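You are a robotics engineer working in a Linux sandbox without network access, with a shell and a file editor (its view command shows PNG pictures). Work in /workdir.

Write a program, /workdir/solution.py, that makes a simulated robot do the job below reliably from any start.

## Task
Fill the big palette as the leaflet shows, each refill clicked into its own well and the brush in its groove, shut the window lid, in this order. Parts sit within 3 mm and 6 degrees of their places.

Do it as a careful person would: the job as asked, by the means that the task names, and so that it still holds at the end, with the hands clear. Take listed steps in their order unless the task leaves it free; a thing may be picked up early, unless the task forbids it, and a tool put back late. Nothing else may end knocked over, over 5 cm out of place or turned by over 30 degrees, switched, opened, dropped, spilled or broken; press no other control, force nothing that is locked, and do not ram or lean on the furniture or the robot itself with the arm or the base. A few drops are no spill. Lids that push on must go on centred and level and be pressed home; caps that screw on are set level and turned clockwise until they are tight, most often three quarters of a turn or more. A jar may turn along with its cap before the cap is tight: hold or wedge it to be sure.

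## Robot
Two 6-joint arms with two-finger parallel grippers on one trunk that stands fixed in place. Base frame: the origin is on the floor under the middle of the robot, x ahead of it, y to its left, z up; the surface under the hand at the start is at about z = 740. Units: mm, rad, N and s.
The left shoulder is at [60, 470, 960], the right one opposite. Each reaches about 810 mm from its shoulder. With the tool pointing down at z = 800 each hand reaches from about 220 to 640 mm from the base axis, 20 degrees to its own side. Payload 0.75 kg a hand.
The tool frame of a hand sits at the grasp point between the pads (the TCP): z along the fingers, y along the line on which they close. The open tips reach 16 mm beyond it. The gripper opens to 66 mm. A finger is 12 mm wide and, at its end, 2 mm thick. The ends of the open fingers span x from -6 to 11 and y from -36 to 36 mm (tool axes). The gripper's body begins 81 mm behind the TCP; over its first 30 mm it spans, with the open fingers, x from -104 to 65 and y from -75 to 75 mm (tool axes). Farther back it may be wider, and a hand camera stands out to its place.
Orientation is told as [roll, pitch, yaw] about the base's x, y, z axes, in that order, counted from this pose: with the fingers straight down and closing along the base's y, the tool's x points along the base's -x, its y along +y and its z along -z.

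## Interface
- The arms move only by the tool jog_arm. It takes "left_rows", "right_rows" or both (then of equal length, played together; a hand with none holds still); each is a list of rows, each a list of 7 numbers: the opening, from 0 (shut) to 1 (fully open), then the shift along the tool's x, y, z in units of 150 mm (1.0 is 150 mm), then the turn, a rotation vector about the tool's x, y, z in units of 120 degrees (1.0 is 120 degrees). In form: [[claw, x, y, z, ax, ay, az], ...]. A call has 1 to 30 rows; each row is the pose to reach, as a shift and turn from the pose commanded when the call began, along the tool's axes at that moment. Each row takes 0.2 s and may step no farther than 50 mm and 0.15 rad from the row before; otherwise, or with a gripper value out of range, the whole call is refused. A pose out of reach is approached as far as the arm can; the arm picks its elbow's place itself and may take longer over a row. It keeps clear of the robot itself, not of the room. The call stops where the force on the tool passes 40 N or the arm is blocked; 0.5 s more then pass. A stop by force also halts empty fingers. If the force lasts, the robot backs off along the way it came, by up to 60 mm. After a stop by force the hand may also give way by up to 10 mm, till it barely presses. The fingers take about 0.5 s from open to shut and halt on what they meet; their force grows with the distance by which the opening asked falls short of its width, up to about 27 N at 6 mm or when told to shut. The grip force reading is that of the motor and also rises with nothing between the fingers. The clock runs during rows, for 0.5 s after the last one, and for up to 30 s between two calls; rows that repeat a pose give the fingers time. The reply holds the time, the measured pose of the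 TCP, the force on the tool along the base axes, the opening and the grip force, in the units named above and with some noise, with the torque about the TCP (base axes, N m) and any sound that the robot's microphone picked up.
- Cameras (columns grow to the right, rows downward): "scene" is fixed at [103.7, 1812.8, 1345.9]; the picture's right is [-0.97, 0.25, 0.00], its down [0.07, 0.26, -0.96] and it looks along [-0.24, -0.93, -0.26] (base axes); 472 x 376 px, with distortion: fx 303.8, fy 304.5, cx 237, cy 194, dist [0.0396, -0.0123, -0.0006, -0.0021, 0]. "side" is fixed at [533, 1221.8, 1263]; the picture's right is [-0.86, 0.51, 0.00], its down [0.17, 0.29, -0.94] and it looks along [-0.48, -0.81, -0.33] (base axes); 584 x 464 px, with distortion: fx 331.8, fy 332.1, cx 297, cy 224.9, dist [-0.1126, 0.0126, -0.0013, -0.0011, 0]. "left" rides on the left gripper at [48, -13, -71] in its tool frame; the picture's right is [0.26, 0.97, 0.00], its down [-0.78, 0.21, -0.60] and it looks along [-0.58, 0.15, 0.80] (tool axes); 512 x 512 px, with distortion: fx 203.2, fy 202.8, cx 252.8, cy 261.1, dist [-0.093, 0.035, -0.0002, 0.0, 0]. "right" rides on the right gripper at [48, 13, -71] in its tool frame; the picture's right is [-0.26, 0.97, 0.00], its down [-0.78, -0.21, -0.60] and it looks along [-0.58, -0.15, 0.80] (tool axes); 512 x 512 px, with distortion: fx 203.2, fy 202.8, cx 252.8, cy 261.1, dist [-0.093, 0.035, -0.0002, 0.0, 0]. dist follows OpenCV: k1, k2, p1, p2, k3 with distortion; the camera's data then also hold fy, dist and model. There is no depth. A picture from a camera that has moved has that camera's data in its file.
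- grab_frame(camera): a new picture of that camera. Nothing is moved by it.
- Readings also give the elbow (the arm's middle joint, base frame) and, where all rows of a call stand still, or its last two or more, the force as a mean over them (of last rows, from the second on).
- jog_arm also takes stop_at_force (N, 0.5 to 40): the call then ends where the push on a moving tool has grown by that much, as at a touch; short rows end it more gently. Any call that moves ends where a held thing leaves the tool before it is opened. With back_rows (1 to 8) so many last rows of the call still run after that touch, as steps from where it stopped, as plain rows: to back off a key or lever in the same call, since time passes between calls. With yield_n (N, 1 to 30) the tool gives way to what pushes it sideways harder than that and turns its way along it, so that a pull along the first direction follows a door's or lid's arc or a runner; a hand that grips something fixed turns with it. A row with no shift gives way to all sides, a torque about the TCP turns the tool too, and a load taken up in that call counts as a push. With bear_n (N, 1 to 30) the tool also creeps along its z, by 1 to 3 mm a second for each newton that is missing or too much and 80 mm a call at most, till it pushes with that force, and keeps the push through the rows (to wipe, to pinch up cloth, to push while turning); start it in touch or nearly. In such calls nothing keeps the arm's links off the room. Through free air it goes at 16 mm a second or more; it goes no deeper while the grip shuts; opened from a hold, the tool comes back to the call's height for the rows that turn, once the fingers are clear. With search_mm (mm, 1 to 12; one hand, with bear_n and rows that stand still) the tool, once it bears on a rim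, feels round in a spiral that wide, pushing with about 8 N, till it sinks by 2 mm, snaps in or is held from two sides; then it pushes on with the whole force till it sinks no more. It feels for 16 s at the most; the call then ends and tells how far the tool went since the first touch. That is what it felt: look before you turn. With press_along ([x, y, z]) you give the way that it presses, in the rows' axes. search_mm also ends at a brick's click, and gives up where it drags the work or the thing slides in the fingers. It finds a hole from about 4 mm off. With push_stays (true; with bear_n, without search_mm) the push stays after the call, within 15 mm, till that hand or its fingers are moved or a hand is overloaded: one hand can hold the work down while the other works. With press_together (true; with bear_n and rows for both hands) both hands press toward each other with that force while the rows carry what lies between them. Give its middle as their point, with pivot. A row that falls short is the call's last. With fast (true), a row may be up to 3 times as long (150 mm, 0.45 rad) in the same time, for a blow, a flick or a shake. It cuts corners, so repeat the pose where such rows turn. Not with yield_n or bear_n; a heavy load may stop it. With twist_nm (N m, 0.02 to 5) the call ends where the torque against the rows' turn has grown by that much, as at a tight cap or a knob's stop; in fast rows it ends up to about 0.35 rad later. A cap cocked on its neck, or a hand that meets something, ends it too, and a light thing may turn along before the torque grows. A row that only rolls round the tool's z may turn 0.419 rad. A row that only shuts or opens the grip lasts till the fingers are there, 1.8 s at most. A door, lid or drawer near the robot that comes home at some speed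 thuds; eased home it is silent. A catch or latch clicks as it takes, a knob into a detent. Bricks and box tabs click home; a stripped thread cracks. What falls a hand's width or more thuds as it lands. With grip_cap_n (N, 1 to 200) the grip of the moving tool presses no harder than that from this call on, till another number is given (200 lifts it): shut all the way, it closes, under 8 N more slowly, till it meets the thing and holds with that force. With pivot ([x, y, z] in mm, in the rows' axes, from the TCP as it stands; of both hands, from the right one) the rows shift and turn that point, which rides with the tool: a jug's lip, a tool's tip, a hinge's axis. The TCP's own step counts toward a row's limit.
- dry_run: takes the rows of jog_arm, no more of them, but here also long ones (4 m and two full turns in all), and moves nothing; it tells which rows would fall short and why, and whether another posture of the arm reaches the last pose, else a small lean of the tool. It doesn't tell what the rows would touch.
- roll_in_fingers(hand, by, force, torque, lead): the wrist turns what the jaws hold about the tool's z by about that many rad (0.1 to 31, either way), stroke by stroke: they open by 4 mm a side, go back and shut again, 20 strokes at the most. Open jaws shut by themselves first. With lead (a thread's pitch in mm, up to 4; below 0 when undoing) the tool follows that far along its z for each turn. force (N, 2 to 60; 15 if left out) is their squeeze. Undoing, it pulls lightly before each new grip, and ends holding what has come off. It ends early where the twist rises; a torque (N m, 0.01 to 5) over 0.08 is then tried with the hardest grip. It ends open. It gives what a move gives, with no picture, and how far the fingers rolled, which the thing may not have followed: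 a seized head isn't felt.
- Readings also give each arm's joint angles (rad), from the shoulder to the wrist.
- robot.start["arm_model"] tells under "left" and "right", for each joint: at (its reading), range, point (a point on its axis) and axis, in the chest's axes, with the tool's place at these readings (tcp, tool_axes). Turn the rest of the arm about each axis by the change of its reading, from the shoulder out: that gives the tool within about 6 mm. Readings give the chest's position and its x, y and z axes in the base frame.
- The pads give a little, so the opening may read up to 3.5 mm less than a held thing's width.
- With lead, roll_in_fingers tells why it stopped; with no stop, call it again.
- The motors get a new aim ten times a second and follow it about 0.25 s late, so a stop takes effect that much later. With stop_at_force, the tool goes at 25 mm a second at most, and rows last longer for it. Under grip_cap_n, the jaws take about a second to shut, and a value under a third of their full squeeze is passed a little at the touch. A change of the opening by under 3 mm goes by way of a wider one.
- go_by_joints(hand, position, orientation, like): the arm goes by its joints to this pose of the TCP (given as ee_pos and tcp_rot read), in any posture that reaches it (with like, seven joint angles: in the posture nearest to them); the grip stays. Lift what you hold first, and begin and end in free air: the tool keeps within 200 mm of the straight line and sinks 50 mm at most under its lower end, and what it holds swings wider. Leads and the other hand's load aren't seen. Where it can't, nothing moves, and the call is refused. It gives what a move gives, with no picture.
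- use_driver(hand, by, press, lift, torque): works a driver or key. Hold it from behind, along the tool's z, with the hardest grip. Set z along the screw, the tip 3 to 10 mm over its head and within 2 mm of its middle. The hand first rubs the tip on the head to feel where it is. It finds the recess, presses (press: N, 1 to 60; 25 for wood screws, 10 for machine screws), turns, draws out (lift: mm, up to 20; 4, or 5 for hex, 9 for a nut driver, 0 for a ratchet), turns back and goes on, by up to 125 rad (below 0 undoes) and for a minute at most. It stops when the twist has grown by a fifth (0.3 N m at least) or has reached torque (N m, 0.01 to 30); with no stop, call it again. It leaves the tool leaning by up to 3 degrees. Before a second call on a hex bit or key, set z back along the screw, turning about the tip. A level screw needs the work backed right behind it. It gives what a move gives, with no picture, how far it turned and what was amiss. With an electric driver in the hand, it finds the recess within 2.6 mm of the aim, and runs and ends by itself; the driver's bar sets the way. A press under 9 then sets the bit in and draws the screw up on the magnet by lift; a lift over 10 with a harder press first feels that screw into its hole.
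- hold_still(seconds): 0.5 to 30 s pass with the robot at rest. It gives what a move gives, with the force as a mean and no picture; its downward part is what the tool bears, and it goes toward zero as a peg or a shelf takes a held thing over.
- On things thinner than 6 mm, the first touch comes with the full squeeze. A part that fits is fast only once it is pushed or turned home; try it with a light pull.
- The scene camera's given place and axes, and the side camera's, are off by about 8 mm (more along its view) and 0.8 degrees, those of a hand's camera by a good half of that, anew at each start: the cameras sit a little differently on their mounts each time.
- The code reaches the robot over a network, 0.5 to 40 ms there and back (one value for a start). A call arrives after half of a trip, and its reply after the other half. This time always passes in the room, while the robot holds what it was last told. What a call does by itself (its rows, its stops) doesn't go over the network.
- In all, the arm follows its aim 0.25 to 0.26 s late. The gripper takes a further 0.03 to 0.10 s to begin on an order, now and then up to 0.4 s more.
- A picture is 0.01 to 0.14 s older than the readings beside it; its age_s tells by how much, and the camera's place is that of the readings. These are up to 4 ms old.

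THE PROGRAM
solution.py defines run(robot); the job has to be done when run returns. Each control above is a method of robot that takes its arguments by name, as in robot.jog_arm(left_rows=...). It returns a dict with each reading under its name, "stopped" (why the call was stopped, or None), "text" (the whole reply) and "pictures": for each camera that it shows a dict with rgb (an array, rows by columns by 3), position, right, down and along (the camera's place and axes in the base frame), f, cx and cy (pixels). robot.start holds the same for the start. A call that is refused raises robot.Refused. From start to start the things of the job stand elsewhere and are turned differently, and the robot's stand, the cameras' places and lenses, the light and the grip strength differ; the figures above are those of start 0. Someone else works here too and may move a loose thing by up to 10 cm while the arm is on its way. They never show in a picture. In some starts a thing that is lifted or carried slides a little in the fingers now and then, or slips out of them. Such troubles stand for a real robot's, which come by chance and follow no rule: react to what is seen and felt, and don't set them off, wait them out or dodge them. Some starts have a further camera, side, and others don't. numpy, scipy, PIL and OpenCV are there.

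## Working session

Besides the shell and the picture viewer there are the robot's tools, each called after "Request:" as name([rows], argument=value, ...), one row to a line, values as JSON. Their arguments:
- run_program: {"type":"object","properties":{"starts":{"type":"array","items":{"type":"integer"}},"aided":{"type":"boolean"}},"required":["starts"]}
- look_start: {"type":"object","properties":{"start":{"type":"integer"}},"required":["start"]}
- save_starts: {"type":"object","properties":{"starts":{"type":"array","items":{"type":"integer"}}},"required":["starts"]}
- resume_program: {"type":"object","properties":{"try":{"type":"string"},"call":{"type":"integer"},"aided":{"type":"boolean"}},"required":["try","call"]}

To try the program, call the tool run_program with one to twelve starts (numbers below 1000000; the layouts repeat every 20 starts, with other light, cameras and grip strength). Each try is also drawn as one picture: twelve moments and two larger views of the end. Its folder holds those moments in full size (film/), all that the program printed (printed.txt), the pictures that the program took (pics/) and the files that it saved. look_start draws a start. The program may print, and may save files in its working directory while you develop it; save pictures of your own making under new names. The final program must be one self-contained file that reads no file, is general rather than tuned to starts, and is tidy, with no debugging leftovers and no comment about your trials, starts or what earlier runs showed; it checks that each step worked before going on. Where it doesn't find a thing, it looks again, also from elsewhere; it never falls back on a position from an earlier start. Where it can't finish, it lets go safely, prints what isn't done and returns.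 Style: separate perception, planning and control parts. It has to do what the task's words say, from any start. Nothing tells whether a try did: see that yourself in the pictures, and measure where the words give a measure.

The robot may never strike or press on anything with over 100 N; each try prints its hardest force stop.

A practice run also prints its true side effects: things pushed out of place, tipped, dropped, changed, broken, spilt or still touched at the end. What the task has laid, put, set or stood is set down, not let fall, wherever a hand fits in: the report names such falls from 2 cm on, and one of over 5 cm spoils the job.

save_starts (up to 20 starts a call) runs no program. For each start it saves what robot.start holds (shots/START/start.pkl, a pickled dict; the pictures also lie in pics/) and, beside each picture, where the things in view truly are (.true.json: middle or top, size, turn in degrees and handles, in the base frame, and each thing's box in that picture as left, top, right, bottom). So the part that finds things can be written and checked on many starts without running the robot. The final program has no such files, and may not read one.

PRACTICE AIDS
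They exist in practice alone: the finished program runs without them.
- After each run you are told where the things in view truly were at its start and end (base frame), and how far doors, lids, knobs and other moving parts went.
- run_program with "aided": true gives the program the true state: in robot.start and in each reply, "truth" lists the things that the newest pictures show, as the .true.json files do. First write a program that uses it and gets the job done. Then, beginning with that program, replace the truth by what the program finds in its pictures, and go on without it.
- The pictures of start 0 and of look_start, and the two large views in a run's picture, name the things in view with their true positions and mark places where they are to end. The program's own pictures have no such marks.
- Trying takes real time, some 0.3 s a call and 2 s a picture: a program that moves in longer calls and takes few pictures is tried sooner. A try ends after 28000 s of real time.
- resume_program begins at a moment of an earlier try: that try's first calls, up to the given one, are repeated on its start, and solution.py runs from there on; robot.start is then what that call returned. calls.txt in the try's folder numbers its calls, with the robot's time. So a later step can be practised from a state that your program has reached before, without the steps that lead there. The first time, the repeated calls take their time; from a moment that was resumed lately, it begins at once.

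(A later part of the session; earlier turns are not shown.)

```bash
cd /workdir && ls -la . src dev && wc -l src/*.py dev/*.py && cat src/10_geometry.py src/20_parts.py
```

```text
.:
total 88
drwxr-xr-x  9 agent agent  4096 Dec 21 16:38 .
drwxr-xr-x 22 root  root   4096 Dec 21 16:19 ..
drwxr-xr-x  3 agent agent  4096 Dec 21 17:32 dev
drwxr-xr-x  2 agent agent  4096 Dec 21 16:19 pics
drwxr-xr-x 22 agent agent  4096 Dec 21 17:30 runs
drwxr-xr-x 22 agent agent  4096 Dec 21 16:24 shots
-rw-r--r--  1 agent agent 50061 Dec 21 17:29 solution.py
drwxr-xr-x  2 agent agent  4096 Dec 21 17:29 src
drwxr-xr-x  3 agent agent  4096 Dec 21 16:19 start0
drwxr-xr-x  2 agent agent  4096 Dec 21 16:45 v

dev:
total 152
drwxr-xr-x 3 agent agent 4096 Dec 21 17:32 .
drwxr-xr-x 9 agent agent 4096 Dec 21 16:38 ..
-rw-r--r-- 1 agent agent 1096 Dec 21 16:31 a1.py
-rw-r--r-- 1 agent agent 1151 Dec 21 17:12 a10.py
-rw-r--r-- 1 agent agent 2268 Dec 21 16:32 a2.py
-rw-r--r-- 1 agent agent 4379 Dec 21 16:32 a3.py
-rw-r--r-- 1 agent agent 1328 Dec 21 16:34 a4.py
-rw-r--r-- 1 agent agent  570 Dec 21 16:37 a5.py
-rw-r--r-- 1 agent agent 3239 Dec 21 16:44 a6.py
-rw-r--r-- 1 agent agent 2505 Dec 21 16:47 a7.py
-rw-r--r-- 1 agent agent 1274 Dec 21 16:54 a8.py
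-rw-r--r-- 1 agent agent 1605 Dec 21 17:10 a9.py
-rw-r--r-- 1 agent agent  376 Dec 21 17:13 b1.py
-rw-r--r-- 1 agent agent  440 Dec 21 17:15 b2.py
-rw-r--r-- 1 agent agent 1485 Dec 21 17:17 b3.py
-rw-r--r-- 1 agent agent 1142 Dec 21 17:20 b4.py
-rw-r--r-- 1 agent agent  419 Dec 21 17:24 b5.py
-rw-r--r-- 1 agent agent  538 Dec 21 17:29 b6.py
-rw-r--r-- 1 agent agent  822 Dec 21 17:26 b7.py
-rw-r--r-- 1 agent agent  723 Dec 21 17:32 b8.py
-rw-r--r-- 1 agent agent 1836 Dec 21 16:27 base.py
-rw-r--r-- 1 agent agent  986 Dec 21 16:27 e1.py
-rw-r--r-- 1 agent agent  615 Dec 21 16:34 e2.py
-rw-r--r-- 1 agent agent 1060 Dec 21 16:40 e3.py
-rw-r--r-- 1 agent agent 1826 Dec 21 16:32 ed.py
-rw-r--r-- 1 agent agent 3790 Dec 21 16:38 fing.py
-rw-r--r-- 1 agent agent 2722 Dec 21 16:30 geo.py
-rw-r--r-- 1 agent agent 1392 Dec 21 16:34 kin.py
-rw-r--r-- 1 agent agent  981 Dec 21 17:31 lib.py
-rw-r--r-- 1 agent agent  651 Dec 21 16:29 mont.py
drwxr-xr-x 2 agent agent 4096 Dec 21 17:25 src_v1
-rw-r--r-- 1 agent agent 4481 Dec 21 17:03 x0.py
-rw-r--r-- 1 agent agent 3151 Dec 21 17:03 x1.py
-rw-r--r-- 1 agent agent 1171 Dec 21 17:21 x2.py
-rw-r--r-- 1 agent agent  558 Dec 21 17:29 y0.py
-rw-r--r-- 1 agent agent 2085 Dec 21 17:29 y1.py

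src:
total 72
drwxr-xr-x 2 agent agent  4096 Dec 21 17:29 .
drwxr-xr-x 9 agent agent  4096 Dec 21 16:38 ..
-rw-r--r-- 1 agent agent  4197 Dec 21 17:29 10_geometry.py
-rw-r--r-- 1 agent agent  2788 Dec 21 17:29 20_parts.py
-rw-r--r-- 1 agent agent 13150 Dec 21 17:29 30_edges.py
-rw-r--r-- 1 agent agent  6796 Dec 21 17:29 40_tracker.py
-rw-r--r-- 1 agent agent 11510 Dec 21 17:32 50_find.py
-rw-r--r-- 1 agent agent  1168 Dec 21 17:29 60_plan.py
-rw-r--r-- 1 agent agent  8805 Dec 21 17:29 70_arm.py
   128 src/10_geometry.py
    62 src/20_parts.py
   271 src/30_edges.py
   131 src/40_tracker.py
   234 src/50_find.py
    29 src/60_plan.py
   179 src/70_arm.py
    20 dev/a1.py
    22 dev/a10.py
    38 dev/a2.py
    77 dev/a3.py
    24 dev/a4.py
    12 dev/a5.py
    52 dev/a6.py
    55 dev/a7.py
    23 dev/a8.py
    28 dev/a9.py
     5 dev/b1.py
     8 dev/b2.py
    28 dev/b3.py
    23 dev/b4.py
     7 dev/b5.py
     8 dev/b6.py
    15 dev/b7.py
    15 dev/b8.py
    38 dev/base.py
    16 dev/e1.py
    13 dev/e2.py
    21 dev/e3.py
    38 dev/ed.py
    68 dev/fing.py
    52 dev/geo.py
    30 dev/kin.py
    19 dev/lib.py
    12 dev/mont.py
    75 dev/x0.py
    55 dev/x1.py
    17 dev/x2.py
    14 dev/y0.py
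    30 dev/y1.py
  1992 total
import math
import re
from dataclasses import dataclass, replace
from itertools import product

import cv2
import numpy as np
from scipy.linalg import block_diag
from scipy.ndimage import gaussian_filter1d
from scipy.optimize import linear_sum_assignment
from scipy.spatial import ConvexHull
from scipy.spatial.transform import Rotation

DEG = math.pi / 180
UP = np.array([0.0, 0.0, 1.0])
TOOL_AT_REST = np.diag([-1.0, 1.0, -1.0])


# ======================================================================================
# Geometry. Poses are 4 x 4 matrices, lengths are mm and angles rad.
# ======================================================================================

def turn(vector):
    """The rotation matrix of a rotation vector."""
    return cv2.Rodrigues(np.asarray(vector, float))[0]


def turn_vector(matrix):
    return Rotation.from_matrix(matrix).as_rotvec()


def pose(place=(0, 0, 0), axes=np.eye(3)):
    result = np.eye(4)
    result[:3, :3], result[:3, 3] = axes, place
    return result


def level_pose(x, y, z, yaw=0.0):
    return pose((x, y, z), turn(UP * yaw))


def hand_pose(place, yaw, tilt=0.0):
    """A hand that points down. It closes along y at yaw 0, and a tilt lowers its camera."""
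    return pose(place, turn(UP * yaw) @ TOOL_AT_REST @ turn((0, -tilt, 0)))


def inverse(a):
    return pose(-a[:3, :3].T @ a[:3, 3], a[:3, :3].T)


def carry(a, points):
    return np.asarray(points, float) @ a[:3, :3].T + a[:3, 3]


def nudged(a, step):
    """The pose shifted and turned about its own origin, along the outer frame's axes."""
    return pose(a[:3, 3] + step[:3], turn(step[3:]) @ a[:3, :3])


def raised(a, height):
    return pose(a[:3, 3] + UP * height, a[:3, :3])


def step_between(a, b):
    """The step that nudges pose a to pose b."""
    return np.r_[b[:3, 3] - a[:3, 3], turn_vector(b[:3, :3] @ a[:3, :3].T)]


def lever(offset):
    """Turns the step of a pose into that of a pose which rides on it at this offset."""
    result = np.eye(6)
    result[:3, 3:] = np.cross(np.eye(3), offset).T
    return result


def yaw_of(a):
    return math.atan2(a[1, 0], a[0, 0])


def tilt_of(a):
    return math.acos(np.clip(a[2, 2], -1, 1))


def wrapped(angle, period=2 * math.pi):
    return (angle + period / 2) % period - period / 2


def orthonormal(columns):
    u, _, vt = np.linalg.svd(np.asarray(columns, float).T)
    return u @ vt


def spread(mm, degrees):
    """The covariance of a step with these standard deviations."""
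    return np.diag(np.r_[np.broadcast_to(mm, 3), np.broadcast_to(degrees, 3) * DEG] ** 2)


class Solid:
    """A convex body, used to tell what it hides from a camera."""

    def __init__(self, corners, margin=0.0):
        self.planes = np.unique(ConvexHull(corners).equations.round(6), axis=0)
        self.planes[:, 3] -= margin

    def hides(self, place, eye, points):
        back = inverse(place)
        eye, points = carry(back, eye), carry(back, points)
        start = self.planes[:, :3] @ eye + self.planes[:, 3]
        rate = (points - eye) @ self.planes[:, :3].T
        crossing = -start / np.where(np.abs(rate) < 1e-9, 1e-9, rate)
        enter = np.where(rate < 0, crossing, 0).max(axis=1, initial=0)
        leave = np.where(rate >= 0, crossing, 1).min(axis=1, initial=1)
        return enter < leave


def outline(half_x, half_y, is_round, spacing, corner=2.0):
    """Points round a circle or rectangle in the plane z = 0, and their outward normals."""
    if is_round:
        angles = np.linspace(0, 2 * math.pi, int(2 * math.pi * half_x / spacing), endpoint=False)
        normals = np.c_[np.cos(angles), np.sin(angles), 0 * angles]
        return normals * half_x, normals
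    points, normals = [], []
    for normal, away, half in (((1, 0, 0), half_x, half_y), ((-1, 0, 0), half_x, half_y),
                               ((0, 1, 0), half_y, half_x), ((0, -1, 0), half_y, half_x)):
        along = np.linspace(corner - half, half - corner, max(3, int(2 * half / spacing)))
        points.append(np.multiply(normal, away) + np.outer(along, np.cross(UP, normal)))
        normals.append(np.tile(normal, (len(along), 1)))
    return np.vstack(points), np.vstack(normals).astype(float)


# ======================================================================================
# The shapes of the product and of the gripper.
#
# The bench's frame is the base frame, raised to the top of the palette. The palette's frame
# lies in the middle of its top face, with x toward the hinge. A part's frame lies in the
# middle of its top, with x along it (to the bristles). A hand's frame has the tool's axes and
# its origin between the fingertips.
# ======================================================================================

@dataclass(frozen=True)
class Shape:
    name: str
    half_x: float
    half_y: float
    height: float
    is_round: bool = False

    def outline(self, spacing, grow=0.0):
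        return outline(self.half_x + grow, self.half_y + grow, self.is_round, spacing)

    def distance(self, points):
        """How far points lie outside the outline, seen from above."""
        if self.is_round:
            return np.linalg.norm(points[:, :2], axis=1) - self.half_x
        beyond = np.abs(points[:, :2]) - (self.half_x, self.half_y)
        return np.linalg.norm(np.maximum(beyond, 0), axis=1) + np.minimum(beyond.max(axis=1), 0)

    def solid(self, margin):
        rim = outline(self.half_x, self.half_y, self.is_round, 7.0, corner=0.0)[0]
        return Solid(np.vstack([rim, rim - UP * self.height]), margin)


OBLONG = Shape("highlighter", 24.6, 14.1, 8.0)
ROUND = Shape("eyeshadow", 13.0, 13.0, 8.0, is_round=True)
BRUSH = Shape("brush", 70.0, 6.0, 12.0)
PART_SOLIDS = {shape: shape.solid(1.2) for shape in (OBLONG, ROUND, BRUSH)}
REFILL_RIM = 0.8
FERRULE_FROM, HANDLE_TAPER, BUTT_RADIUS = 35.0, 7.0, 4.0

PALETTE = Shape("palette", 67.4, 111.2, 8.0)
PALETTE_CORNERS = np.array([(1, 1, 0), (-1, 1, 0), (-1, -1, 0), (1, -1, 0)]) * (67.4, 111.2, 0)
WELL_DEPTH, WELL_CHAMFER, WELL_PLAY = 2.5, 1.0, 0.3
WELLS = ([(OBLONG, np.array([-36.0, (2.5 - i) * 34.7, 0.0])) for i in range(6)]
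         + [(ROUND, np.array([46.3, (3 - i) * 30.5, 0.0])) for i in range(7)])
GROOVE = Shape("groove", 6.2, 71.1, 2.5)
GROOVE_MIDDLE = np.array([10.8, 0.0, 0.0])
HINGE = np.array([70.0, 0.0, 2.0])
BENCH_HEIGHT = 756.0

TIPS_IN_TOOL = pose((3.8, 0.0, 16.7))
TIPS_TO_WRIST = 217.0
FULL_OPENING = 66.0
FINGER_EDGES = (((3.4, 0.1, 0.15), (-4.9, -0.04, -0.15), 0.15, 8),
                ((-4.9, -0.04, -0.15), (-25.85, 5.8, -57.75), 0.04, 30),
                ((10.4, 13.96, -27.75), (5.1, 2.8, -1.75), 0.06, 20))
FINGER_PARTS = ([(x, y, 0) for x in (-5, 5) for y in (0, 2)]
                + [(x, y, -70) for x in (-30, 21) for y in (7, 32)],
                [(x, y, z) for x in (-26, 28) for y in (6, 31) for z in (-54, -100)])
FINGER_SOLIDS = {side: [Solid(np.multiply(part, (1, side, 1)), 1.5) for part in FINGER_PARTS]
                 for side in (-1, 1)}
```

```bash
cd /workdir && cat src/30_edges.py src/40_tracker.py
```

```text
# ======================================================================================
# Perception: fitting the edges of a known shape to a picture.
# ======================================================================================

class Picture:
    """A camera picture in Lab colours, with its lens. Points are in the camera's frame."""

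    def __init__(self, data, gain):
        self.rgb = np.clip(np.asarray(data["rgb"]) / 255 * gain, 0, 1).astype(np.float32)
        self.lab = cv2.cvtColor(self.rgb, cv2.COLOR_RGB2Lab)
        self.size = np.array(self.lab.shape[1::-1])
        self.focus = np.array([data["f"], data.get("fy", data["f"])])
        self.middle = np.array([data["cx"], data["cy"]])
        self.distortion = np.asarray(data.get("dist", np.zeros(5)), float)
        self.camera_as_read = pose(data["position"],
                                   orthonormal([data["right"], data["down"], data["along"]]))

    def project(self, points):
        flat = np.clip(points[..., :2] / np.maximum(points[..., 2:], 1e-3), -3, 3)
        x, y = flat[..., 0], flat[..., 1]
        k1, k2, p1, p2, k3 = self.distortion
        r2 = x * x + y * y
        gain = 1 + r2 * (k1 + r2 * (k2 + r2 * k3))
        bent = np.stack([x * gain + 2 * p1 * x * y + p2 * (r2 + 2 * x * x),
                         y * gain + 2 * p2 * x * y + p1 * (r2 + 2 * y * y)], axis=-1)
        return bent * self.focus + self.middle

    def rays(self, pixels):
        """The points at depth 1 that these pixels show."""
        bent = (np.reshape(pixels, (-1, 1, 2)) - self.middle) / self.focus
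        flat = cv2.undistortPoints(bent, np.eye(3), self.distortion)[:, 0]
        return np.c_[flat, np.ones(len(flat))]

    def shows(self, points, border=5):
        pixels = self.project(points)
        inside = ((pixels > border) & (pixels < self.size - 1 - border)).all(axis=-1)
        return inside & (points[..., 2] > 10)

    def sample(self, pixels, as_rgb=False):
        """The colours at a table of pixels."""
        pixels = np.asarray(pixels, np.float32)
        return cv2.remap(self.rgb if as_rgb else self.lab, pixels[..., 0], pixels[..., 1],
                         cv2.INTER_CUBIC, borderMode=cv2.BORDER_REPLICATE)


@dataclass
class Edges:
    """Points on edges. `tint` weighs the Lab gradient so that a clear edge gives about 1.

    An edge with a `band` is a dark stripe, which reaches that far to both sides."""
    points: np.ndarray
    tangents: np.ndarray
    outward: np.ndarray
    tint: np.ndarray
    band: np.ndarray

    @staticmethod
    def level(points, outward, tint, band=0.0):
        return Edges(points, np.cross(UP, outward), outward,
                     np.broadcast_to(tint, points.shape), np.broadcast_to(band, points.shape))

    @staticmethod
    def joined(groups):
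        return Edges(*map(np.vstack, zip(*(vars(group).values() for group in groups))))

    def __len__(self):
        return len(self.points)

    def __getitem__(self, chosen):
        return Edges(*(values[chosen] for values in vars(self).values()))

    def carried(self, a):
        axes = a[:3, :3].T
        return Edges(carry(a, self.points), self.tangents @ axes, self.outward @ axes,
                     self.tint, self.band @ axes)


@dataclass
class Fit:
    place: np.ndarray
    covariance: np.ndarray
    found: int = 0
    sought: int = 0

    @property
    def share(self):
        return self.found / max(self.sought, 1)


class EdgeFitter:
    """Finds the pose that lays a model's edges on those of a picture.

    Either the edges move (`camera` is then the camera's fixed pose), or the camera does
    (`camera` is then its pose on the moving hand)."""

    PITCH = 0.5
    NOISE = 1.0

    def __init__(self, picture, camera, camera_moves):
        self.picture, self.camera, self.camera_moves = picture, camera, camera_moves
        self.random = np.random.default_rng(0)

    def to_camera(self, place):
        return inverse(place @ self.camera) if self.camera_moves else inverse(self.camera) @ place

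    def lay(self, edges, place):
        """Pixels of the edges, their normals there, and how a step shifts them along these."""
        project, seen = self.picture.project, edges.carried(self.to_camera(place))
        pixels = project(seen.points)
        along = project(seen.points + 0.1 * seen.tangents) - pixels
        normals = np.c_[along[:, 1], -along[:, 0]]
        normals /= np.linalg.norm(normals, axis=1, keepdims=True) + 1e-12
        outward = ((project(seen.points + 0.1 * seen.outward) - pixels) * normals).sum(axis=1)
        normals *= np.where(outward < 0, -1, 1)[:, None]
        widths = 2 * np.abs(((project(seen.points + seen.band) - pixels) * normals).sum(axis=1))
        slopes = np.empty((len(edges), 6))
        for axis, size in enumerate((1e-2,) * 3 + (1e-4,) * 3):
            moved = carry(self.to_camera(nudged(place, np.eye(6)[axis] * size)), edges.points)
            slopes[:, axis] = ((project(moved) - pixels) * normals).sum(axis=1) / size
        return pixels, normals, widths, slopes

    def responses(self, edges, pixels, normals, widths, reach):
        """How much the picture looks like each edge, at offsets along its normal."""
        pad = 16
        steps = int(reach / self.PITCH) + pad
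        offsets = np.arange(-steps, steps + 1) * self.PITCH
        line = pixels[:, None] + offsets[:, None] * normals[:, None]
        side = normals[:, None, ::-1] * (1, -1)
        profile = sum(self.picture.sample(line + k * side) for k in (-1.2, 0.0, 1.2)) / 3
        slope = gaussian_filter1d((profile * edges.tint[:, None]).sum(axis=2), 0.8 / self.PITCH,
                                  axis=1, order=1) / self.PITCH
        half = np.round(np.clip(widths, 2.0, 10.0) / 2 / self.PITCH).astype(int)[:, None]
        columns = np.arange(pad, len(offsets) - pad)[None]
        stripe = (np.take_along_axis(slope, columns + half, 1)
                  - np.take_along_axis(slope, columns - half, 1))
        is_stripe = np.abs(edges.band).any(axis=1, keepdims=True)
        return offsets[pad:-pad], np.where(is_stripe, stripe, slope[:, pad:-pad])

    def search(self, edges, place, covariance):
        """The pose, among those the covariance allows, with the strongest edges."""
        pixels, normals, widths, slopes = self.lay(edges, place)
        root = np.linalg.cholesky(covariance)
        slopes = slopes @ root
        doubt = np.percentile(np.linalg.norm(slopes, axis=1), 80)
        if doubt < 0.8:
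            return place
        reach = min(3.5 * doubt + 2, 36)
        offsets, response = self.responses(edges, pixels, normals, widths, reach)
        strength, rows = np.clip(response, 0, 3) ** 0.7, np.arange(len(edges))
        mean, scatter = np.zeros(6), 1.5 * np.eye(6)
        for _ in range(9):
            blur = np.median(np.linalg.norm(slopes @ scatter, axis=1)) * 0.25
            soft = gaussian_filter1d(strength, max(blur, 0.5) / self.PITCH, axis=1)
            tries = mean + self.random.standard_normal((500, 6)) @ scatter.T
            columns = np.rint((tries @ slopes.T - offsets[0]) / self.PITCH).astype(int)
            score = soft[rows, np.clip(columns, 0, len(offsets) - 1)].sum(axis=1)
            best = tries[np.argsort(0.25 * (tries ** 2).sum(axis=1) - score)[:40]]
            mean = best.mean(axis=0)
            scatter = np.linalg.cholesky(1.3 * np.cov(best.T) + 1e-8 * np.eye(6))
        return nudged(place, root @ mean)

    def match(self, edges, place, reach):
        """For each edge: the offset of its likeliest match, its weight, and the slopes."""
        pixels, normals, widths, slopes = self.lay(edges, place)
        offsets, response = self.responses(edges, pixels, normals, widths, reach + 1)
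        middle = response[:, 1:-1]
        is_peak = (middle >= response[:, :-2]) & (middle > response[:, 2:])
        likely = np.where(is_peak, middle, 0) * np.exp(-0.5 * (offsets[1:-1] / reach) ** 2)
        column, rows = likely.argmax(axis=1) + 1, np.arange(len(edges))
        before, peak, after = (response[rows, column + k] for k in (-1, 0, 1))
        shift = 0.5 * (after - before) / np.maximum(2 * peak - before - after, 1e-6)
        weights = np.clip(peak, 0, 1) ** 2 * (likely.max(axis=1) > 0.3)
        return offsets[column] + np.clip(shift, -1, 1) * self.PITCH, weights, slopes

    def fit(self, edges_at, guess, covariance):
        """Fit the edges that `edges_at(pose)` gives, beginning at a guess."""
        place, prior, edges = guess, np.linalg.inv(covariance), edges_at(guess)
        if len(edges) < 8:
            return Fit(guess, covariance)
        place = self.search(edges, guess, covariance)
        for reach in (3.5, 2.5, 1.5, 1.5):
            edges = edges_at(place) if reach > 2 else edges
            if len(edges) < 8:
                return Fit(guess, covariance)
            offsets, weights, slopes = self.match(edges, place, reach)
            drift, step = step_between(guess, place), np.zeros(6)
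            for softness in (reach, reach / 2, reach / 3, reach / 3):
                misses = offsets - slopes @ step
                trust = weights / (1 + (misses / softness) ** 2) ** 1.5 / self.NOISE ** 2
                information = prior + slopes.T @ (slopes * trust[:, None])
                step = np.linalg.solve(information, slopes.T @ (trust * offsets) - prior @ drift)
            place = nudged(place, step)
        found = int(((np.abs(offsets - slopes @ step) < 0.8) & (weights > 0.25)).sum())
        return Fit(place, np.linalg.inv(information), found, len(edges))


DARK_INSIDE = np.array([0.25, 0.0, 0.0])
BOARD_GREY, BOARD_LIGHTNESS = 0.55, 58.0


def finger_edges(opening):
    groups = []
    for side in (-1, 1):
        for start, end, skip, count in FINGER_EDGES:
            start, end = (np.add(p, (0, opening / 2, 0)) * (1, side, 1) for p in (start, end))
            points = start + np.outer(np.linspace(skip, 1 - skip, count), end - start)
            tangents = np.tile((end - start) / np.linalg.norm(end - start), (count, 1))
            inner = np.array([-1.0, side * (opening / 2 + 12), -35.0])
            outward = (points - inner) / 40
            groups.append(Edges(points, tangents, outward, np.tile(DARK_INSIDE, (count, 1)),
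                                0 * points))
    return Edges.joined(groups)


def hollow_edges(shape, middle, eye):
    """The dark stripe that the chamfer and the wall of a well make, seen from a point."""
    rim, outward = shape.outline(3.5, WELL_PLAY + WELL_CHAMFER)
    rim = rim + middle
    slant = ((rim - eye) * outward).sum(axis=1) / max(eye[2], 1.0)
    depth = np.where(slant > 0, WELL_DEPTH + 0.5, WELL_CHAMFER)
    foot = rim - outward * WELL_CHAMFER - np.outer(depth, UP)
    stripes = Edges.level((rim + foot) / 2, outward, (0.5, 0, 0), (rim - foot) / 2)
    return stripes[(slant > -0.35) & (slant < 1.8)]


def palette_outline_edges(eye):
    """The palette's dark outline, but for the side with the hinge."""
    points, outward = PALETTE.outline(4.0)
    near = ((eye - points) * outward).sum(axis=1) > 0
    points = points - np.outer(near * PALETTE.height, UP)
    on_straight = np.abs(np.abs(points[:, :2]) - PALETTE_CORNERS[0, :2]).max(axis=1) > 6
    return Edges.level(points, outward, DARK_INSIDE)[on_straight & (outward[:, 0] < 0.5)]


def refill_edges(shape, colour, spacing=2.5):
    """The border between a refill's powder, of this Lab colour, and its white rim."""
    chroma = np.hypot(*colour[1:])
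    if chroma > 8:
        tint, inset = np.r_[0, -colour[1:]] / chroma / (0.12 * chroma), REFILL_RIM
    elif colour[0] < BOARD_LIGHTNESS:
        tint, inset = DARK_INSIDE, REFILL_RIM
    else:
        tint, inset = -DARK_INSIDE, 0.0
    return Edges.level(*shape.outline(spacing, -inset), tint)


def brush_edges(eye):
    """The flanks and the butt of the pink handle, and the seam where the gold ferrule begins."""
    along, radius, pink_inside = np.array([1.0, 0, 0]), BRUSH.half_y, (-0.1, -0.5, 0)
    facing = (eye + UP * radius) * (0, 1, 1)
    grazing = math.acos(min(radius / np.linalg.norm(facing), 1.0))
    facing /= np.linalg.norm(facing)

    def ring(x, size, angles):
        radial = np.outer(np.cos(angles), facing) + np.outer(np.sin(angles), np.cross(along, facing))
        return np.outer(x, along) + radial * size - UP * radius, radial

    def group(points, tangents, outward, tint):
        return Edges(*np.broadcast_arrays(points, tangents, outward, np.array(tint, float), 0.0))

    flank = np.arange(HANDLE_TAPER + 3 - BRUSH.half_x, FERRULE_FROM - 2, 3.0)
    points, radial = ring(np.tile(flank, 2), radius, np.repeat((-grazing, grazing), len(flank)))
    groups = [group(points, along, radial, pink_inside)]
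    arc = np.linspace(-0.8, 0.8, 9)
    points, radial = ring(np.full(9, FERRULE_FROM), radius, arc)
    groups.append(group(points, np.cross(along, radial), along, (0, 0, 0.25)))
    points, radial = ring(np.full(9, -BRUSH.half_x), BUTT_RADIUS,
                          arc + math.pi * (eye[0] < -BRUSH.half_x))
    return Edges.joined(groups + [group(points, np.cross(along, radial), -along, pink_inside)])


# ======================================================================================
# Perception: where a hand truly is, relative to the bench and the palette.
# ======================================================================================

class ArmModel:
    """The kinematics of one arm, in the base frame."""

    JOINTS = [0, 1, 3, 4, 5, 6]

    def __init__(self, start, side):
        data = start["arm_model"][side]
        chest = pose(start["chest position"], orthonormal(start["chest axes"]))
        self.rest = np.array(data["at"])[self.JOINTS]
        self.limits = np.array(data["range"])[self.JOINTS]
        self.points = carry(chest, data["point"])[self.JOINTS]
        self.axes = (np.array(data["axis"]) @ chest[:3, :3].T)[self.JOINTS]
        self.axes /= np.linalg.norm(self.axes, axis=1, keepdims=True)
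        self.shoulder = self.points[1] - UP * BENCH_HEIGHT
        self.rest_tool = chest @ pose(data["tcp"], orthonormal(data["tool_axes"]))

    def forward(self, joints, point=np.eye(4)):
        """The pose of a frame on the tool, and the step it makes per rad of each joint."""
        moved, points, axes = np.eye(4), [], []
        for angle, on_axis, axis in zip(joints - self.rest, self.points, self.axes):
            points.append(carry(moved, on_axis))
            axes.append(moved[:3, :3] @ axis)
            about = turn(axis * angle)
            moved = moved @ pose(on_axis - about @ on_axis, about)
        place = moved @ self.rest_tool @ point
        return place, np.c_[np.cross(axes, place[:3, 3] - np.array(points)), axes].T


def solve_joints(forward, goal, joints):
    """The joint angles, next to the given ones, at which `forward` gives the goal, or None."""
    for _ in range(30):
        place, slopes = forward(joints)
        miss = step_between(place, goal)
        if np.abs(miss * (1, 1, 1, 200, 200, 200)).max() < 0.01:
            return joints
        step = np.linalg.lstsq(slopes, miss, rcond=None)[0]
        joints = joints + step * min(1.0, 0.4 / np.abs(step).max())
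    return None


class HandTracker:
    """A Kalman filter for what lies between an arm's joint readings and its hand's pose.

    Its state: the palette's slip on the bench, the bench's place, offsets of the joints, their
    sag under the hand's weight, the hand's seat on the wrist, and a rest that fades with distance."""

    PALETTE, BENCH, OFFSETS, SAG, SEAT, LOCAL = (slice(6 * i, 6 * i + 6) for i in range(6))
    LOCAL_SPREAD, LOCAL_RANGE = spread(0.35, 0.15), 60.0
    HAND_WEIGHT = pose((0, 0, -130))

    def __init__(self, model):
        self.model, self.state, self.last_seen_at = model, np.zeros(36), np.zeros(3)
        self.covariance = block_diag(
            spread(0, 0), spread((40, 40, 6), (0.3, 0.3, 4)),
            np.diag(np.array([1, 0.5, 0.5, 3, 2, 3]) * DEG) ** 2,
            np.diag([1e-7, 1e-5, 2e-5, 1e-4, 1e-4, 1e-7]) ** 2, spread((0.7, 0.7, 1.5), 0.4),
            self.LOCAL_SPREAD)

    def doubt_palette(self, mm, degrees):
        """Allow for a slip of the palette of at least this size."""
        diagonal = np.arange(6)
        self.covariance[diagonal, diagonal] = np.maximum(
            self.covariance[diagonal, diagonal], spread((mm, mm, 0), (0, 0, degrees)).diagonal())

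    def forward(self, joints, with_state_slopes=False):
        """The hand's pose on the bench, and its step per rad of each joint."""
        torques = -self.model.forward(joints, self.HAND_WEIGHT)[1][2]
        bent = joints + self.state[self.OFFSETS] + self.state[self.SAG] * torques
        hand, slopes = self.model.forward(bent, nudged(TIPS_IN_TOOL, self.state[self.SEAT]))
        hand = nudged(np.eye(4), self.state[self.BENCH]) @ raised(hand, -BENCH_HEIGHT)
        memory = math.exp(-np.linalg.norm(hand[:3, 3] - self.last_seen_at) / self.LOCAL_RANGE)
        hand = nudged(hand, memory * self.state[self.LOCAL])
        if not with_state_slopes:
            return hand, slopes
        by_seat = block_diag(hand[:3, :3], hand[:3, :3])
        return hand, np.c_[lever(hand[:3, 3]), slopes, slopes * torques, by_seat, np.eye(6)], memory

    def posture(self, goal):
        """The joint angles, with the elbow up, that bring the hand to a goal, or None."""
        wrist = carry(goal, (0, 0, -TIPS_TO_WRIST)) - self.model.shoulder
        waist = math.atan2(wrist[1], wrist[0])
        roll = wrapped(waist - math.atan2(-goal[0, 1], goal[1, 1]))
        joints = solve_joints(self.forward, goal, np.array([waist, 0.5, 1.4, 0.0, 1.2, roll]))
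        if joints is not None:
            joints[5] = wrapped(joints[5])
            if (np.clip(joints, *(self.model.limits + (0.05, -0.05)).T) == joints).all():
                return joints
        return None

    def seen_from(self, palette, joints):
        """The hand's pose as it seems if the palette is taken to lie there, and its slopes."""
        hand, slopes, _ = self.forward(joints, True)
        hand = palette @ inverse(nudged(palette, self.state[self.PALETTE])) @ hand
        return hand, np.c_[-lever(hand[:3, 3] - palette[:3, 3]), slopes]

    def expect(self, joints, palette):
        """What a fit of the hand's pose to the palette's edges should give."""
        hand, _, memory = self.forward(joints, True)
        self.state[self.LOCAL] *= memory
        self.covariance[self.LOCAL] *= memory
        self.covariance[:, self.LOCAL] *= memory
        self.covariance[self.LOCAL, self.LOCAL] += (1.05 - memory ** 2) * self.LOCAL_SPREAD
        self.last_seen_at = hand[:3, 3]
        hand, slopes = self.seen_from(palette, joints)
        return Fit(hand, slopes @ self.covariance @ slopes.T)

    def learn(self, joints, palette, prior, fit):
        """Take in a fit that began from `prior`, and return the palette's new pose."""
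        seen = np.linalg.inv(fit.covariance) - np.linalg.inv(prior.covariance)
        noise = np.linalg.inv(seen + np.linalg.inv(spread(300, 100)))
        measured = noise @ np.linalg.solve(fit.covariance, step_between(prior.place, fit.place))
        noise += spread(0.15, 0.06)
        before = self.state
        for _ in range(3):
            hand, slopes = self.seen_from(palette, joints)
            miss = measured - step_between(prior.place, hand) + slopes @ (self.state - before)
            gain = np.linalg.solve(slopes @ self.covariance @ slopes.T + noise,
                                   slopes @ self.covariance).T
            self.state = before + gain @ miss
            self.last_seen_at = self.forward(joints)[0][:3, 3]
        self.covariance = self.covariance - gain @ slopes @ self.covariance
        self.covariance = (self.covariance + self.covariance.T) / 2
        palette = nudged(palette, self.state[self.PALETTE])
        self.state[self.PALETTE] = 0
        return palette
```

```bash
cd /workdir && cat src/50_find.py src/60_plan.py
```

```text
# ======================================================================================
# Perception: the palette, the loose parts and the leaflet.
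# ======================================================================================

@dataclass(eq=False)
class Part:
    """A refill or the brush. `seat` is where it belongs, in the palette's frame."""
    shape: Shape
    place: np.ndarray
    colour: np.ndarray
    seat: np.ndarray = None
    is_seated: bool = False


@dataclass
class View:
    """A picture from a hand's camera, with the hand's pose. Points are in the bench's frame."""
    picture: Picture
    mount: np.ndarray
    opening: float
    hand: np.ndarray

    @property
    def camera(self):
        return self.hand @ self.mount

    @property
    def eye(self):
        return self.camera[:3, 3]

    def shows(self, points, parts=()):
        """Which points lie in the picture, and behind neither the fingers nor these parts."""
        solids = [(solid, self.hand @ pose((0, side * self.opening / 2, 0)))
                  for side in (-1, 1) for solid in FINGER_SOLIDS[side]]
        shown, eye = self.picture.shows(carry(inverse(self.camera), points)), self.eye
        for solid, place in solids + [(PART_SOLIDS[part.shape], part.place) for part in parts]:
            shown &= ~solid.hides(place, eye, points)
        return shown

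    def colours(self, points, as_rgb=False):
        pixels = self.picture.project(carry(inverse(self.camera), points))
        return self.picture.sample(pixels[None], as_rgb)[0]

    def median_colour(self, points, as_rgb=False):
        shown = points[self.shows(points)]
        return np.median(self.colours(shown, as_rgb), axis=0) if len(shown) else np.full(3, np.nan)

    def on_level(self, rays, height):
        """Where rays of the camera meet a level plane."""
        rays = rays @ self.camera[:3, :3].T
        return self.eye + rays * (height - self.eye[2]) / np.minimum(rays[:, 2:], -0.05)


def fit_mount(picture, mount_as_told, opening):
    """The camera's pose on the hand, from the outline of the open fingers."""
    edges, fit = finger_edges(opening), Fit(mount_as_told, None)
    for degrees in (0.45, 0.3):
        fit = EdgeFitter(picture, np.eye(4), True).fit(lambda _: edges, fit.place,
                                                       spread((4, 4, 6), degrees))
    return fit


def fit_hand(view, palette, prior, seated=(), held=()):
    """The hand's pose, from the edges of the palette and of the refills seated in it."""
    refills = [part for part in seated if part.shape is not BRUSH]
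    hollows = [(shape, middle) for shape, middle in WELLS + [(GROOVE, GROOVE_MIDDLE)]
               if all(np.linalg.norm(part.seat[:2, 3] - middle[:2]) > 5 for part in seated)]

    def edges_at(hand):
        moved = replace(view, hand=hand)
        eye = carry(inverse(palette), moved.eye)
        edges = Edges.joined([palette_outline_edges(eye)]
                             + [hollow_edges(*hollow, eye) for hollow in hollows]).carried(palette)
        groups = [edges[moved.shows(edges.points, [*seated, *held])]]
        for part in refills:
            edges = refill_edges(part.shape, part.colour, 3.5).carried(palette @ part.seat)
            groups.append(edges[moved.shows(edges.points, held)])
        edges = Edges.joined(groups)
        pixels_per_mm = view.picture.focus[0] * eye[2] / ((edges.points - moved.eye) ** 2).sum(axis=1)
        return edges[pixels_per_mm > 0.3]

    return EdgeFitter(view.picture, view.mount, True).fit(edges_at, prior.place, prior.covariance)


def fit_part(view, part, covariance):
    """A part's pose, beginning at where it is thought to be."""
    def edges_at(place):
        edges = (brush_edges(carry(inverse(place), view.eye)) if part.shape is BRUSH
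                 else refill_edges(part.shape, part.colour))
        return edges[view.shows(carry(place, edges.points))]

    return EdgeFitter(view.picture, view.camera, False).fit(edges_at, part.place, covariance)


def board_colour(view, palette):
    """The RGB colour of the grey board on both sides of the palette."""
    points, outward = PALETTE.outline(4.0, 16.0)
    beside = points[np.abs(outward[:, 1]) > 0.5] - UP * PALETTE.height
    return view.median_colour(carry(palette, beside), as_rgb=True)


def powder_points(shape):
    rim = shape.outline(6.0)[0]
    return np.vstack([rim * 0.25, rim * 0.55])


def colour_gap(a, b):
    return np.linalg.norm((a - b) * (0.5, 1, 1), axis=-1)


def dark_quadrilaterals(picture, least_area, least_thickness):
    """The corners of dark four-sided patches, as rays in anticlockwise order, from each corner."""
    value = cv2.GaussianBlur(picture.rgb.max(axis=2), (0, 0), 0.6)
    kernel, scale = np.ones((least_thickness,) * 2, np.uint8), picture.focus[0]
    for level in np.percentile(value, 90) * np.arange(0.2, 0.75, 0.05):
        mask = cv2.morphologyEx((value < level).astype(np.uint8), cv2.MORPH_OPEN, kernel)
        for contour in cv2.findContours(mask, cv2.RETR_LIST, cv2.CHAIN_APPROX_NONE)[0]:
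            is_cut = contour.min() == 0 or (contour.max(axis=0) >= picture.size - 1).any()
            if is_cut or len(contour) < 2 * math.sqrt(least_area):
                continue
            hull = cv2.convexHull((picture.rays(contour)[:, :2] * scale).astype(np.float32))
            if len(hull) < 4 or cv2.contourArea(hull) < least_area:
                continue
            corners = cv2.approxPolyN(hull, 4).reshape(-1, 2)
            if cv2.contourArea(hull) > 0.9 * cv2.contourArea(corners):
                order = -1 if cv2.contourArea(corners, oriented=True) > 0 else 1
                rays = np.c_[corners[::order] / scale, np.ones(4)]
                yield from (np.roll(rays, first, axis=0) for first in range(4))


def palette_guesses(view, count=3, pitch=3.0, half=130):
    """The level poses at which a dark outline of the palette's size shows best, from above."""
    steps = np.arange(-half, half + 1) * pitch
    grid = np.stack([*np.meshgrid(steps, steps), np.zeros((len(steps),) * 2)], axis=-1)
    grid += view.eye * (1, 1, 0)
    light = view.picture.sample(view.picture.project(carry(inverse(view.camera), grid)))[..., 0]
    shown = view.shows(grid.reshape(-1, 3)).reshape(light.shape).astype(np.uint8)
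    slopes = np.array(np.gradient(cv2.GaussianBlur(light, (0, 0), 0.7))[::-1])
    slopes *= cv2.erode(shown, None, iterations=2) / np.sqrt((slopes ** 2).sum(axis=0) + 9)
    slopes = [cv2.GaussianBlur(slope, (0, 0), 1.2) for slope in slopes]
    points, outward = PALETTE.outline(pitch)
    yaws, scores, reach = np.arange(-90, 90, 4) * DEG, [], int(135 / pitch)
    for yaw in yaws:
        kernel, axes = np.zeros((2 * reach + 1, 2 * reach + 1, 3), np.float32), turn(UP * yaw).T
        columns, rows, _ = np.rint(points @ axes / pitch).astype(int).T + reach
        kernel[rows, columns] = outward @ axes
        scores.append(sum(cv2.filter2D(slopes[k], -1, kernel[..., k].copy(),
                                       borderType=cv2.BORDER_CONSTANT) for k in (0, 1)))
    best, best_yaw = np.max(scores, axis=0), yaws[np.argmax(scores, axis=0)]
    for _ in range(count):
        peak = np.unravel_index(best.argmax(), best.shape)
        best[np.linalg.norm(grid - grid[peak], axis=-1) < 20] = -np.inf
        yield from (level_pose(*grid[peak], best_yaw[peak] + flip) for flip in (0, math.pi))


def find_palette(view, seated=()):
    """The palette's rough pose, and a fit of the hand's pose to it with its prior; or None."""
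    results = []
    for palette in palette_guesses(view):
        placed = [replace(part, place=palette @ part.seat) for part in seated]
        arm, hand = lever(view.hand[:3, 3] - palette[:3, 3]), view.hand
        for mm, degrees in (((4, 4, 10), (3, 3, 2)), ((2, 2, 5), (2, 2, 0.7))):
            prior = Fit(hand, arm @ spread(mm, degrees) @ arm.T)
            fit = fit_hand(view, palette, prior, placed)
            hand = fit.place
        if fit.share > 0.55 and fit.found > 200:
            results.append((palette, prior, fit))
    return max(results, key=lambda result: result[2].share, default=None)


def patches(view, mask, least_area, grow):
    """The level rectangles round the patches of a mask: pose, length and width."""
    count, labels, stats, _ = cv2.connectedComponentsWithStats(mask.astype(np.uint8), connectivity=4)
    for label in range(1, count):
        if least_area <= stats[label, cv2.CC_STAT_AREA] <= 20000:
            patch = cv2.dilate((labels == label).astype(np.uint8), None, iterations=grow)
            contour = cv2.findContours(patch, cv2.RETR_EXTERNAL, cv2.CHAIN_APPROX_NONE)[0][0]
            points = view.on_level(view.picture.rays(contour), 3.0)
            middle, sides, degrees = cv2.minAreaRect(points[:, :2].astype(np.float32))
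            yaw = (degrees + 90 * (sides[1] > sides[0])) * DEG
            yield level_pose(*middle, 3.0, yaw), max(sides), min(sides)


def rough_spread(view, place):
    """How far off a pose may be that was found on a level plane of guessed height."""
    ray = place[:3, 3] - view.eye
    along = np.r_[ray / ray[2] * 6.0, 0, 0, 0]
    return spread(1.5, (2, 2, 4)) + np.outer(along, along)


def has_white_rim(view, part):
    """Tells a dark refill from an empty well."""
    rings = [view.colours(carry(part.place, part.shape.outline(2.5, grow)[0]))[:, 0]
             for grow in (-1.0, -0.4, 0.2)]
    rings = [ring[:min(map(len, rings))] for ring in rings]
    return np.median(np.max(rings, axis=0)) > part.colour[0] + 14


def find_refills(view):
    """The refills that show whole in a view."""
    smooth = cv2.GaussianBlur(view.picture.lab, (0, 0), 1.0)
    slope = np.sqrt(sum((change ** 2).sum(axis=2) for change in np.gradient(smooth, axis=(0, 1))))
    found = []
    for level, shape in product((1.2, 2.2, 3.5), (OBLONG, ROUND)):
        for place, length, width in patches(view, slope < level, 25, 2):
            is_known = any(np.linalg.norm((part.place - place)[:2, 3]) < 12 for part in found)
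            if is_known or max(abs(length - 2 * shape.half_x), abs(width - 2 * shape.half_y)) > 9:
                continue
            part = Part(shape, place, view.median_colour(carry(place, powder_points(shape))))
            if np.isnan(part.colour).any():
                continue
            fit = fit_part(view, part, rough_spread(view, place))
            part.place = fit.place
            if fit.found > 0.7 * len(shape.outline(2.5, -REFILL_RIM)[0]) and (
                    colour_gap(part.colour, (30, 0, 0)) > 15 or has_white_rim(view, part)):
                found.append(part)
    return found


def find_brush(view):
    """The brush, if its handle shows whole in a view."""
    light, red, yellow = cv2.split(cv2.GaussianBlur(view.picture.lab, (0, 0), 1.0))
    handle, fits = BRUSH.half_x + FERRULE_FROM, []
    for level in (3.5, 5.0, 7.0):
        is_pink = (light > 0.9 * BOARD_LIGHTNESS) & (red > level) & (yellow < red)
        for place, length, width in patches(view, is_pink, 100, 0):
            if abs(length - handle) < 15 and abs(width - 2 * BRUSH.half_y) < 8:
                for yaw in (0, math.pi):
                    guess = place @ level_pose(0, 0, 0, yaw) @ pose((BRUSH.half_x - handle / 2, 0, 6))
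                    fits.append(fit_part(view, Part(BRUSH, guess, None), rough_spread(view, place)))
    fit = max(fits, key=lambda fit: fit.found, default=None)
    return Part(BRUSH, fit.place, None) if fit and fit.found > 55 else None


# ======================================================================================
# Planning: where to look from, and which hand takes a part in which way.
# ======================================================================================

EASY_REACH, LONGEST_REACH, NEAREST_TO_TRUNK = 500.0, 570.0, 240.0


def wrist_of(hand):
    return carry(hand, (0, 0, -TIPS_TO_WRIST))


def viewpoint(shoulder, x, y, height, tilt=0.0):
    """A hand with its camera facing ahead, drawn sideways toward its shoulder as far as needed."""
    hand = hand_pose((max(x, NEAREST_TO_TRUNK + 20 + TIPS_TO_WRIST * math.sin(tilt)), y, height), 0, tilt)
    while np.linalg.norm(wrist_of(hand) - shoulder) > EASY_REACH + 30:
        toward = (shoulder - wrist_of(hand)) * (0.3, 1, 0)
        hand = pose(hand[:3, 3] + 10 * toward / np.linalg.norm(toward), hand[:3, :3])
    return hand


def view_down_on(shoulder, target, height):
    """A viewpoint from which the target shows clear of the fingers."""
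    return viewpoint(shoulder, target[0] + 33 - 0.12 * height, target[1], height)


def parking(shoulder):
    return hand_pose((shoulder[0] + 320, shoulder[1], 270), 0)
```

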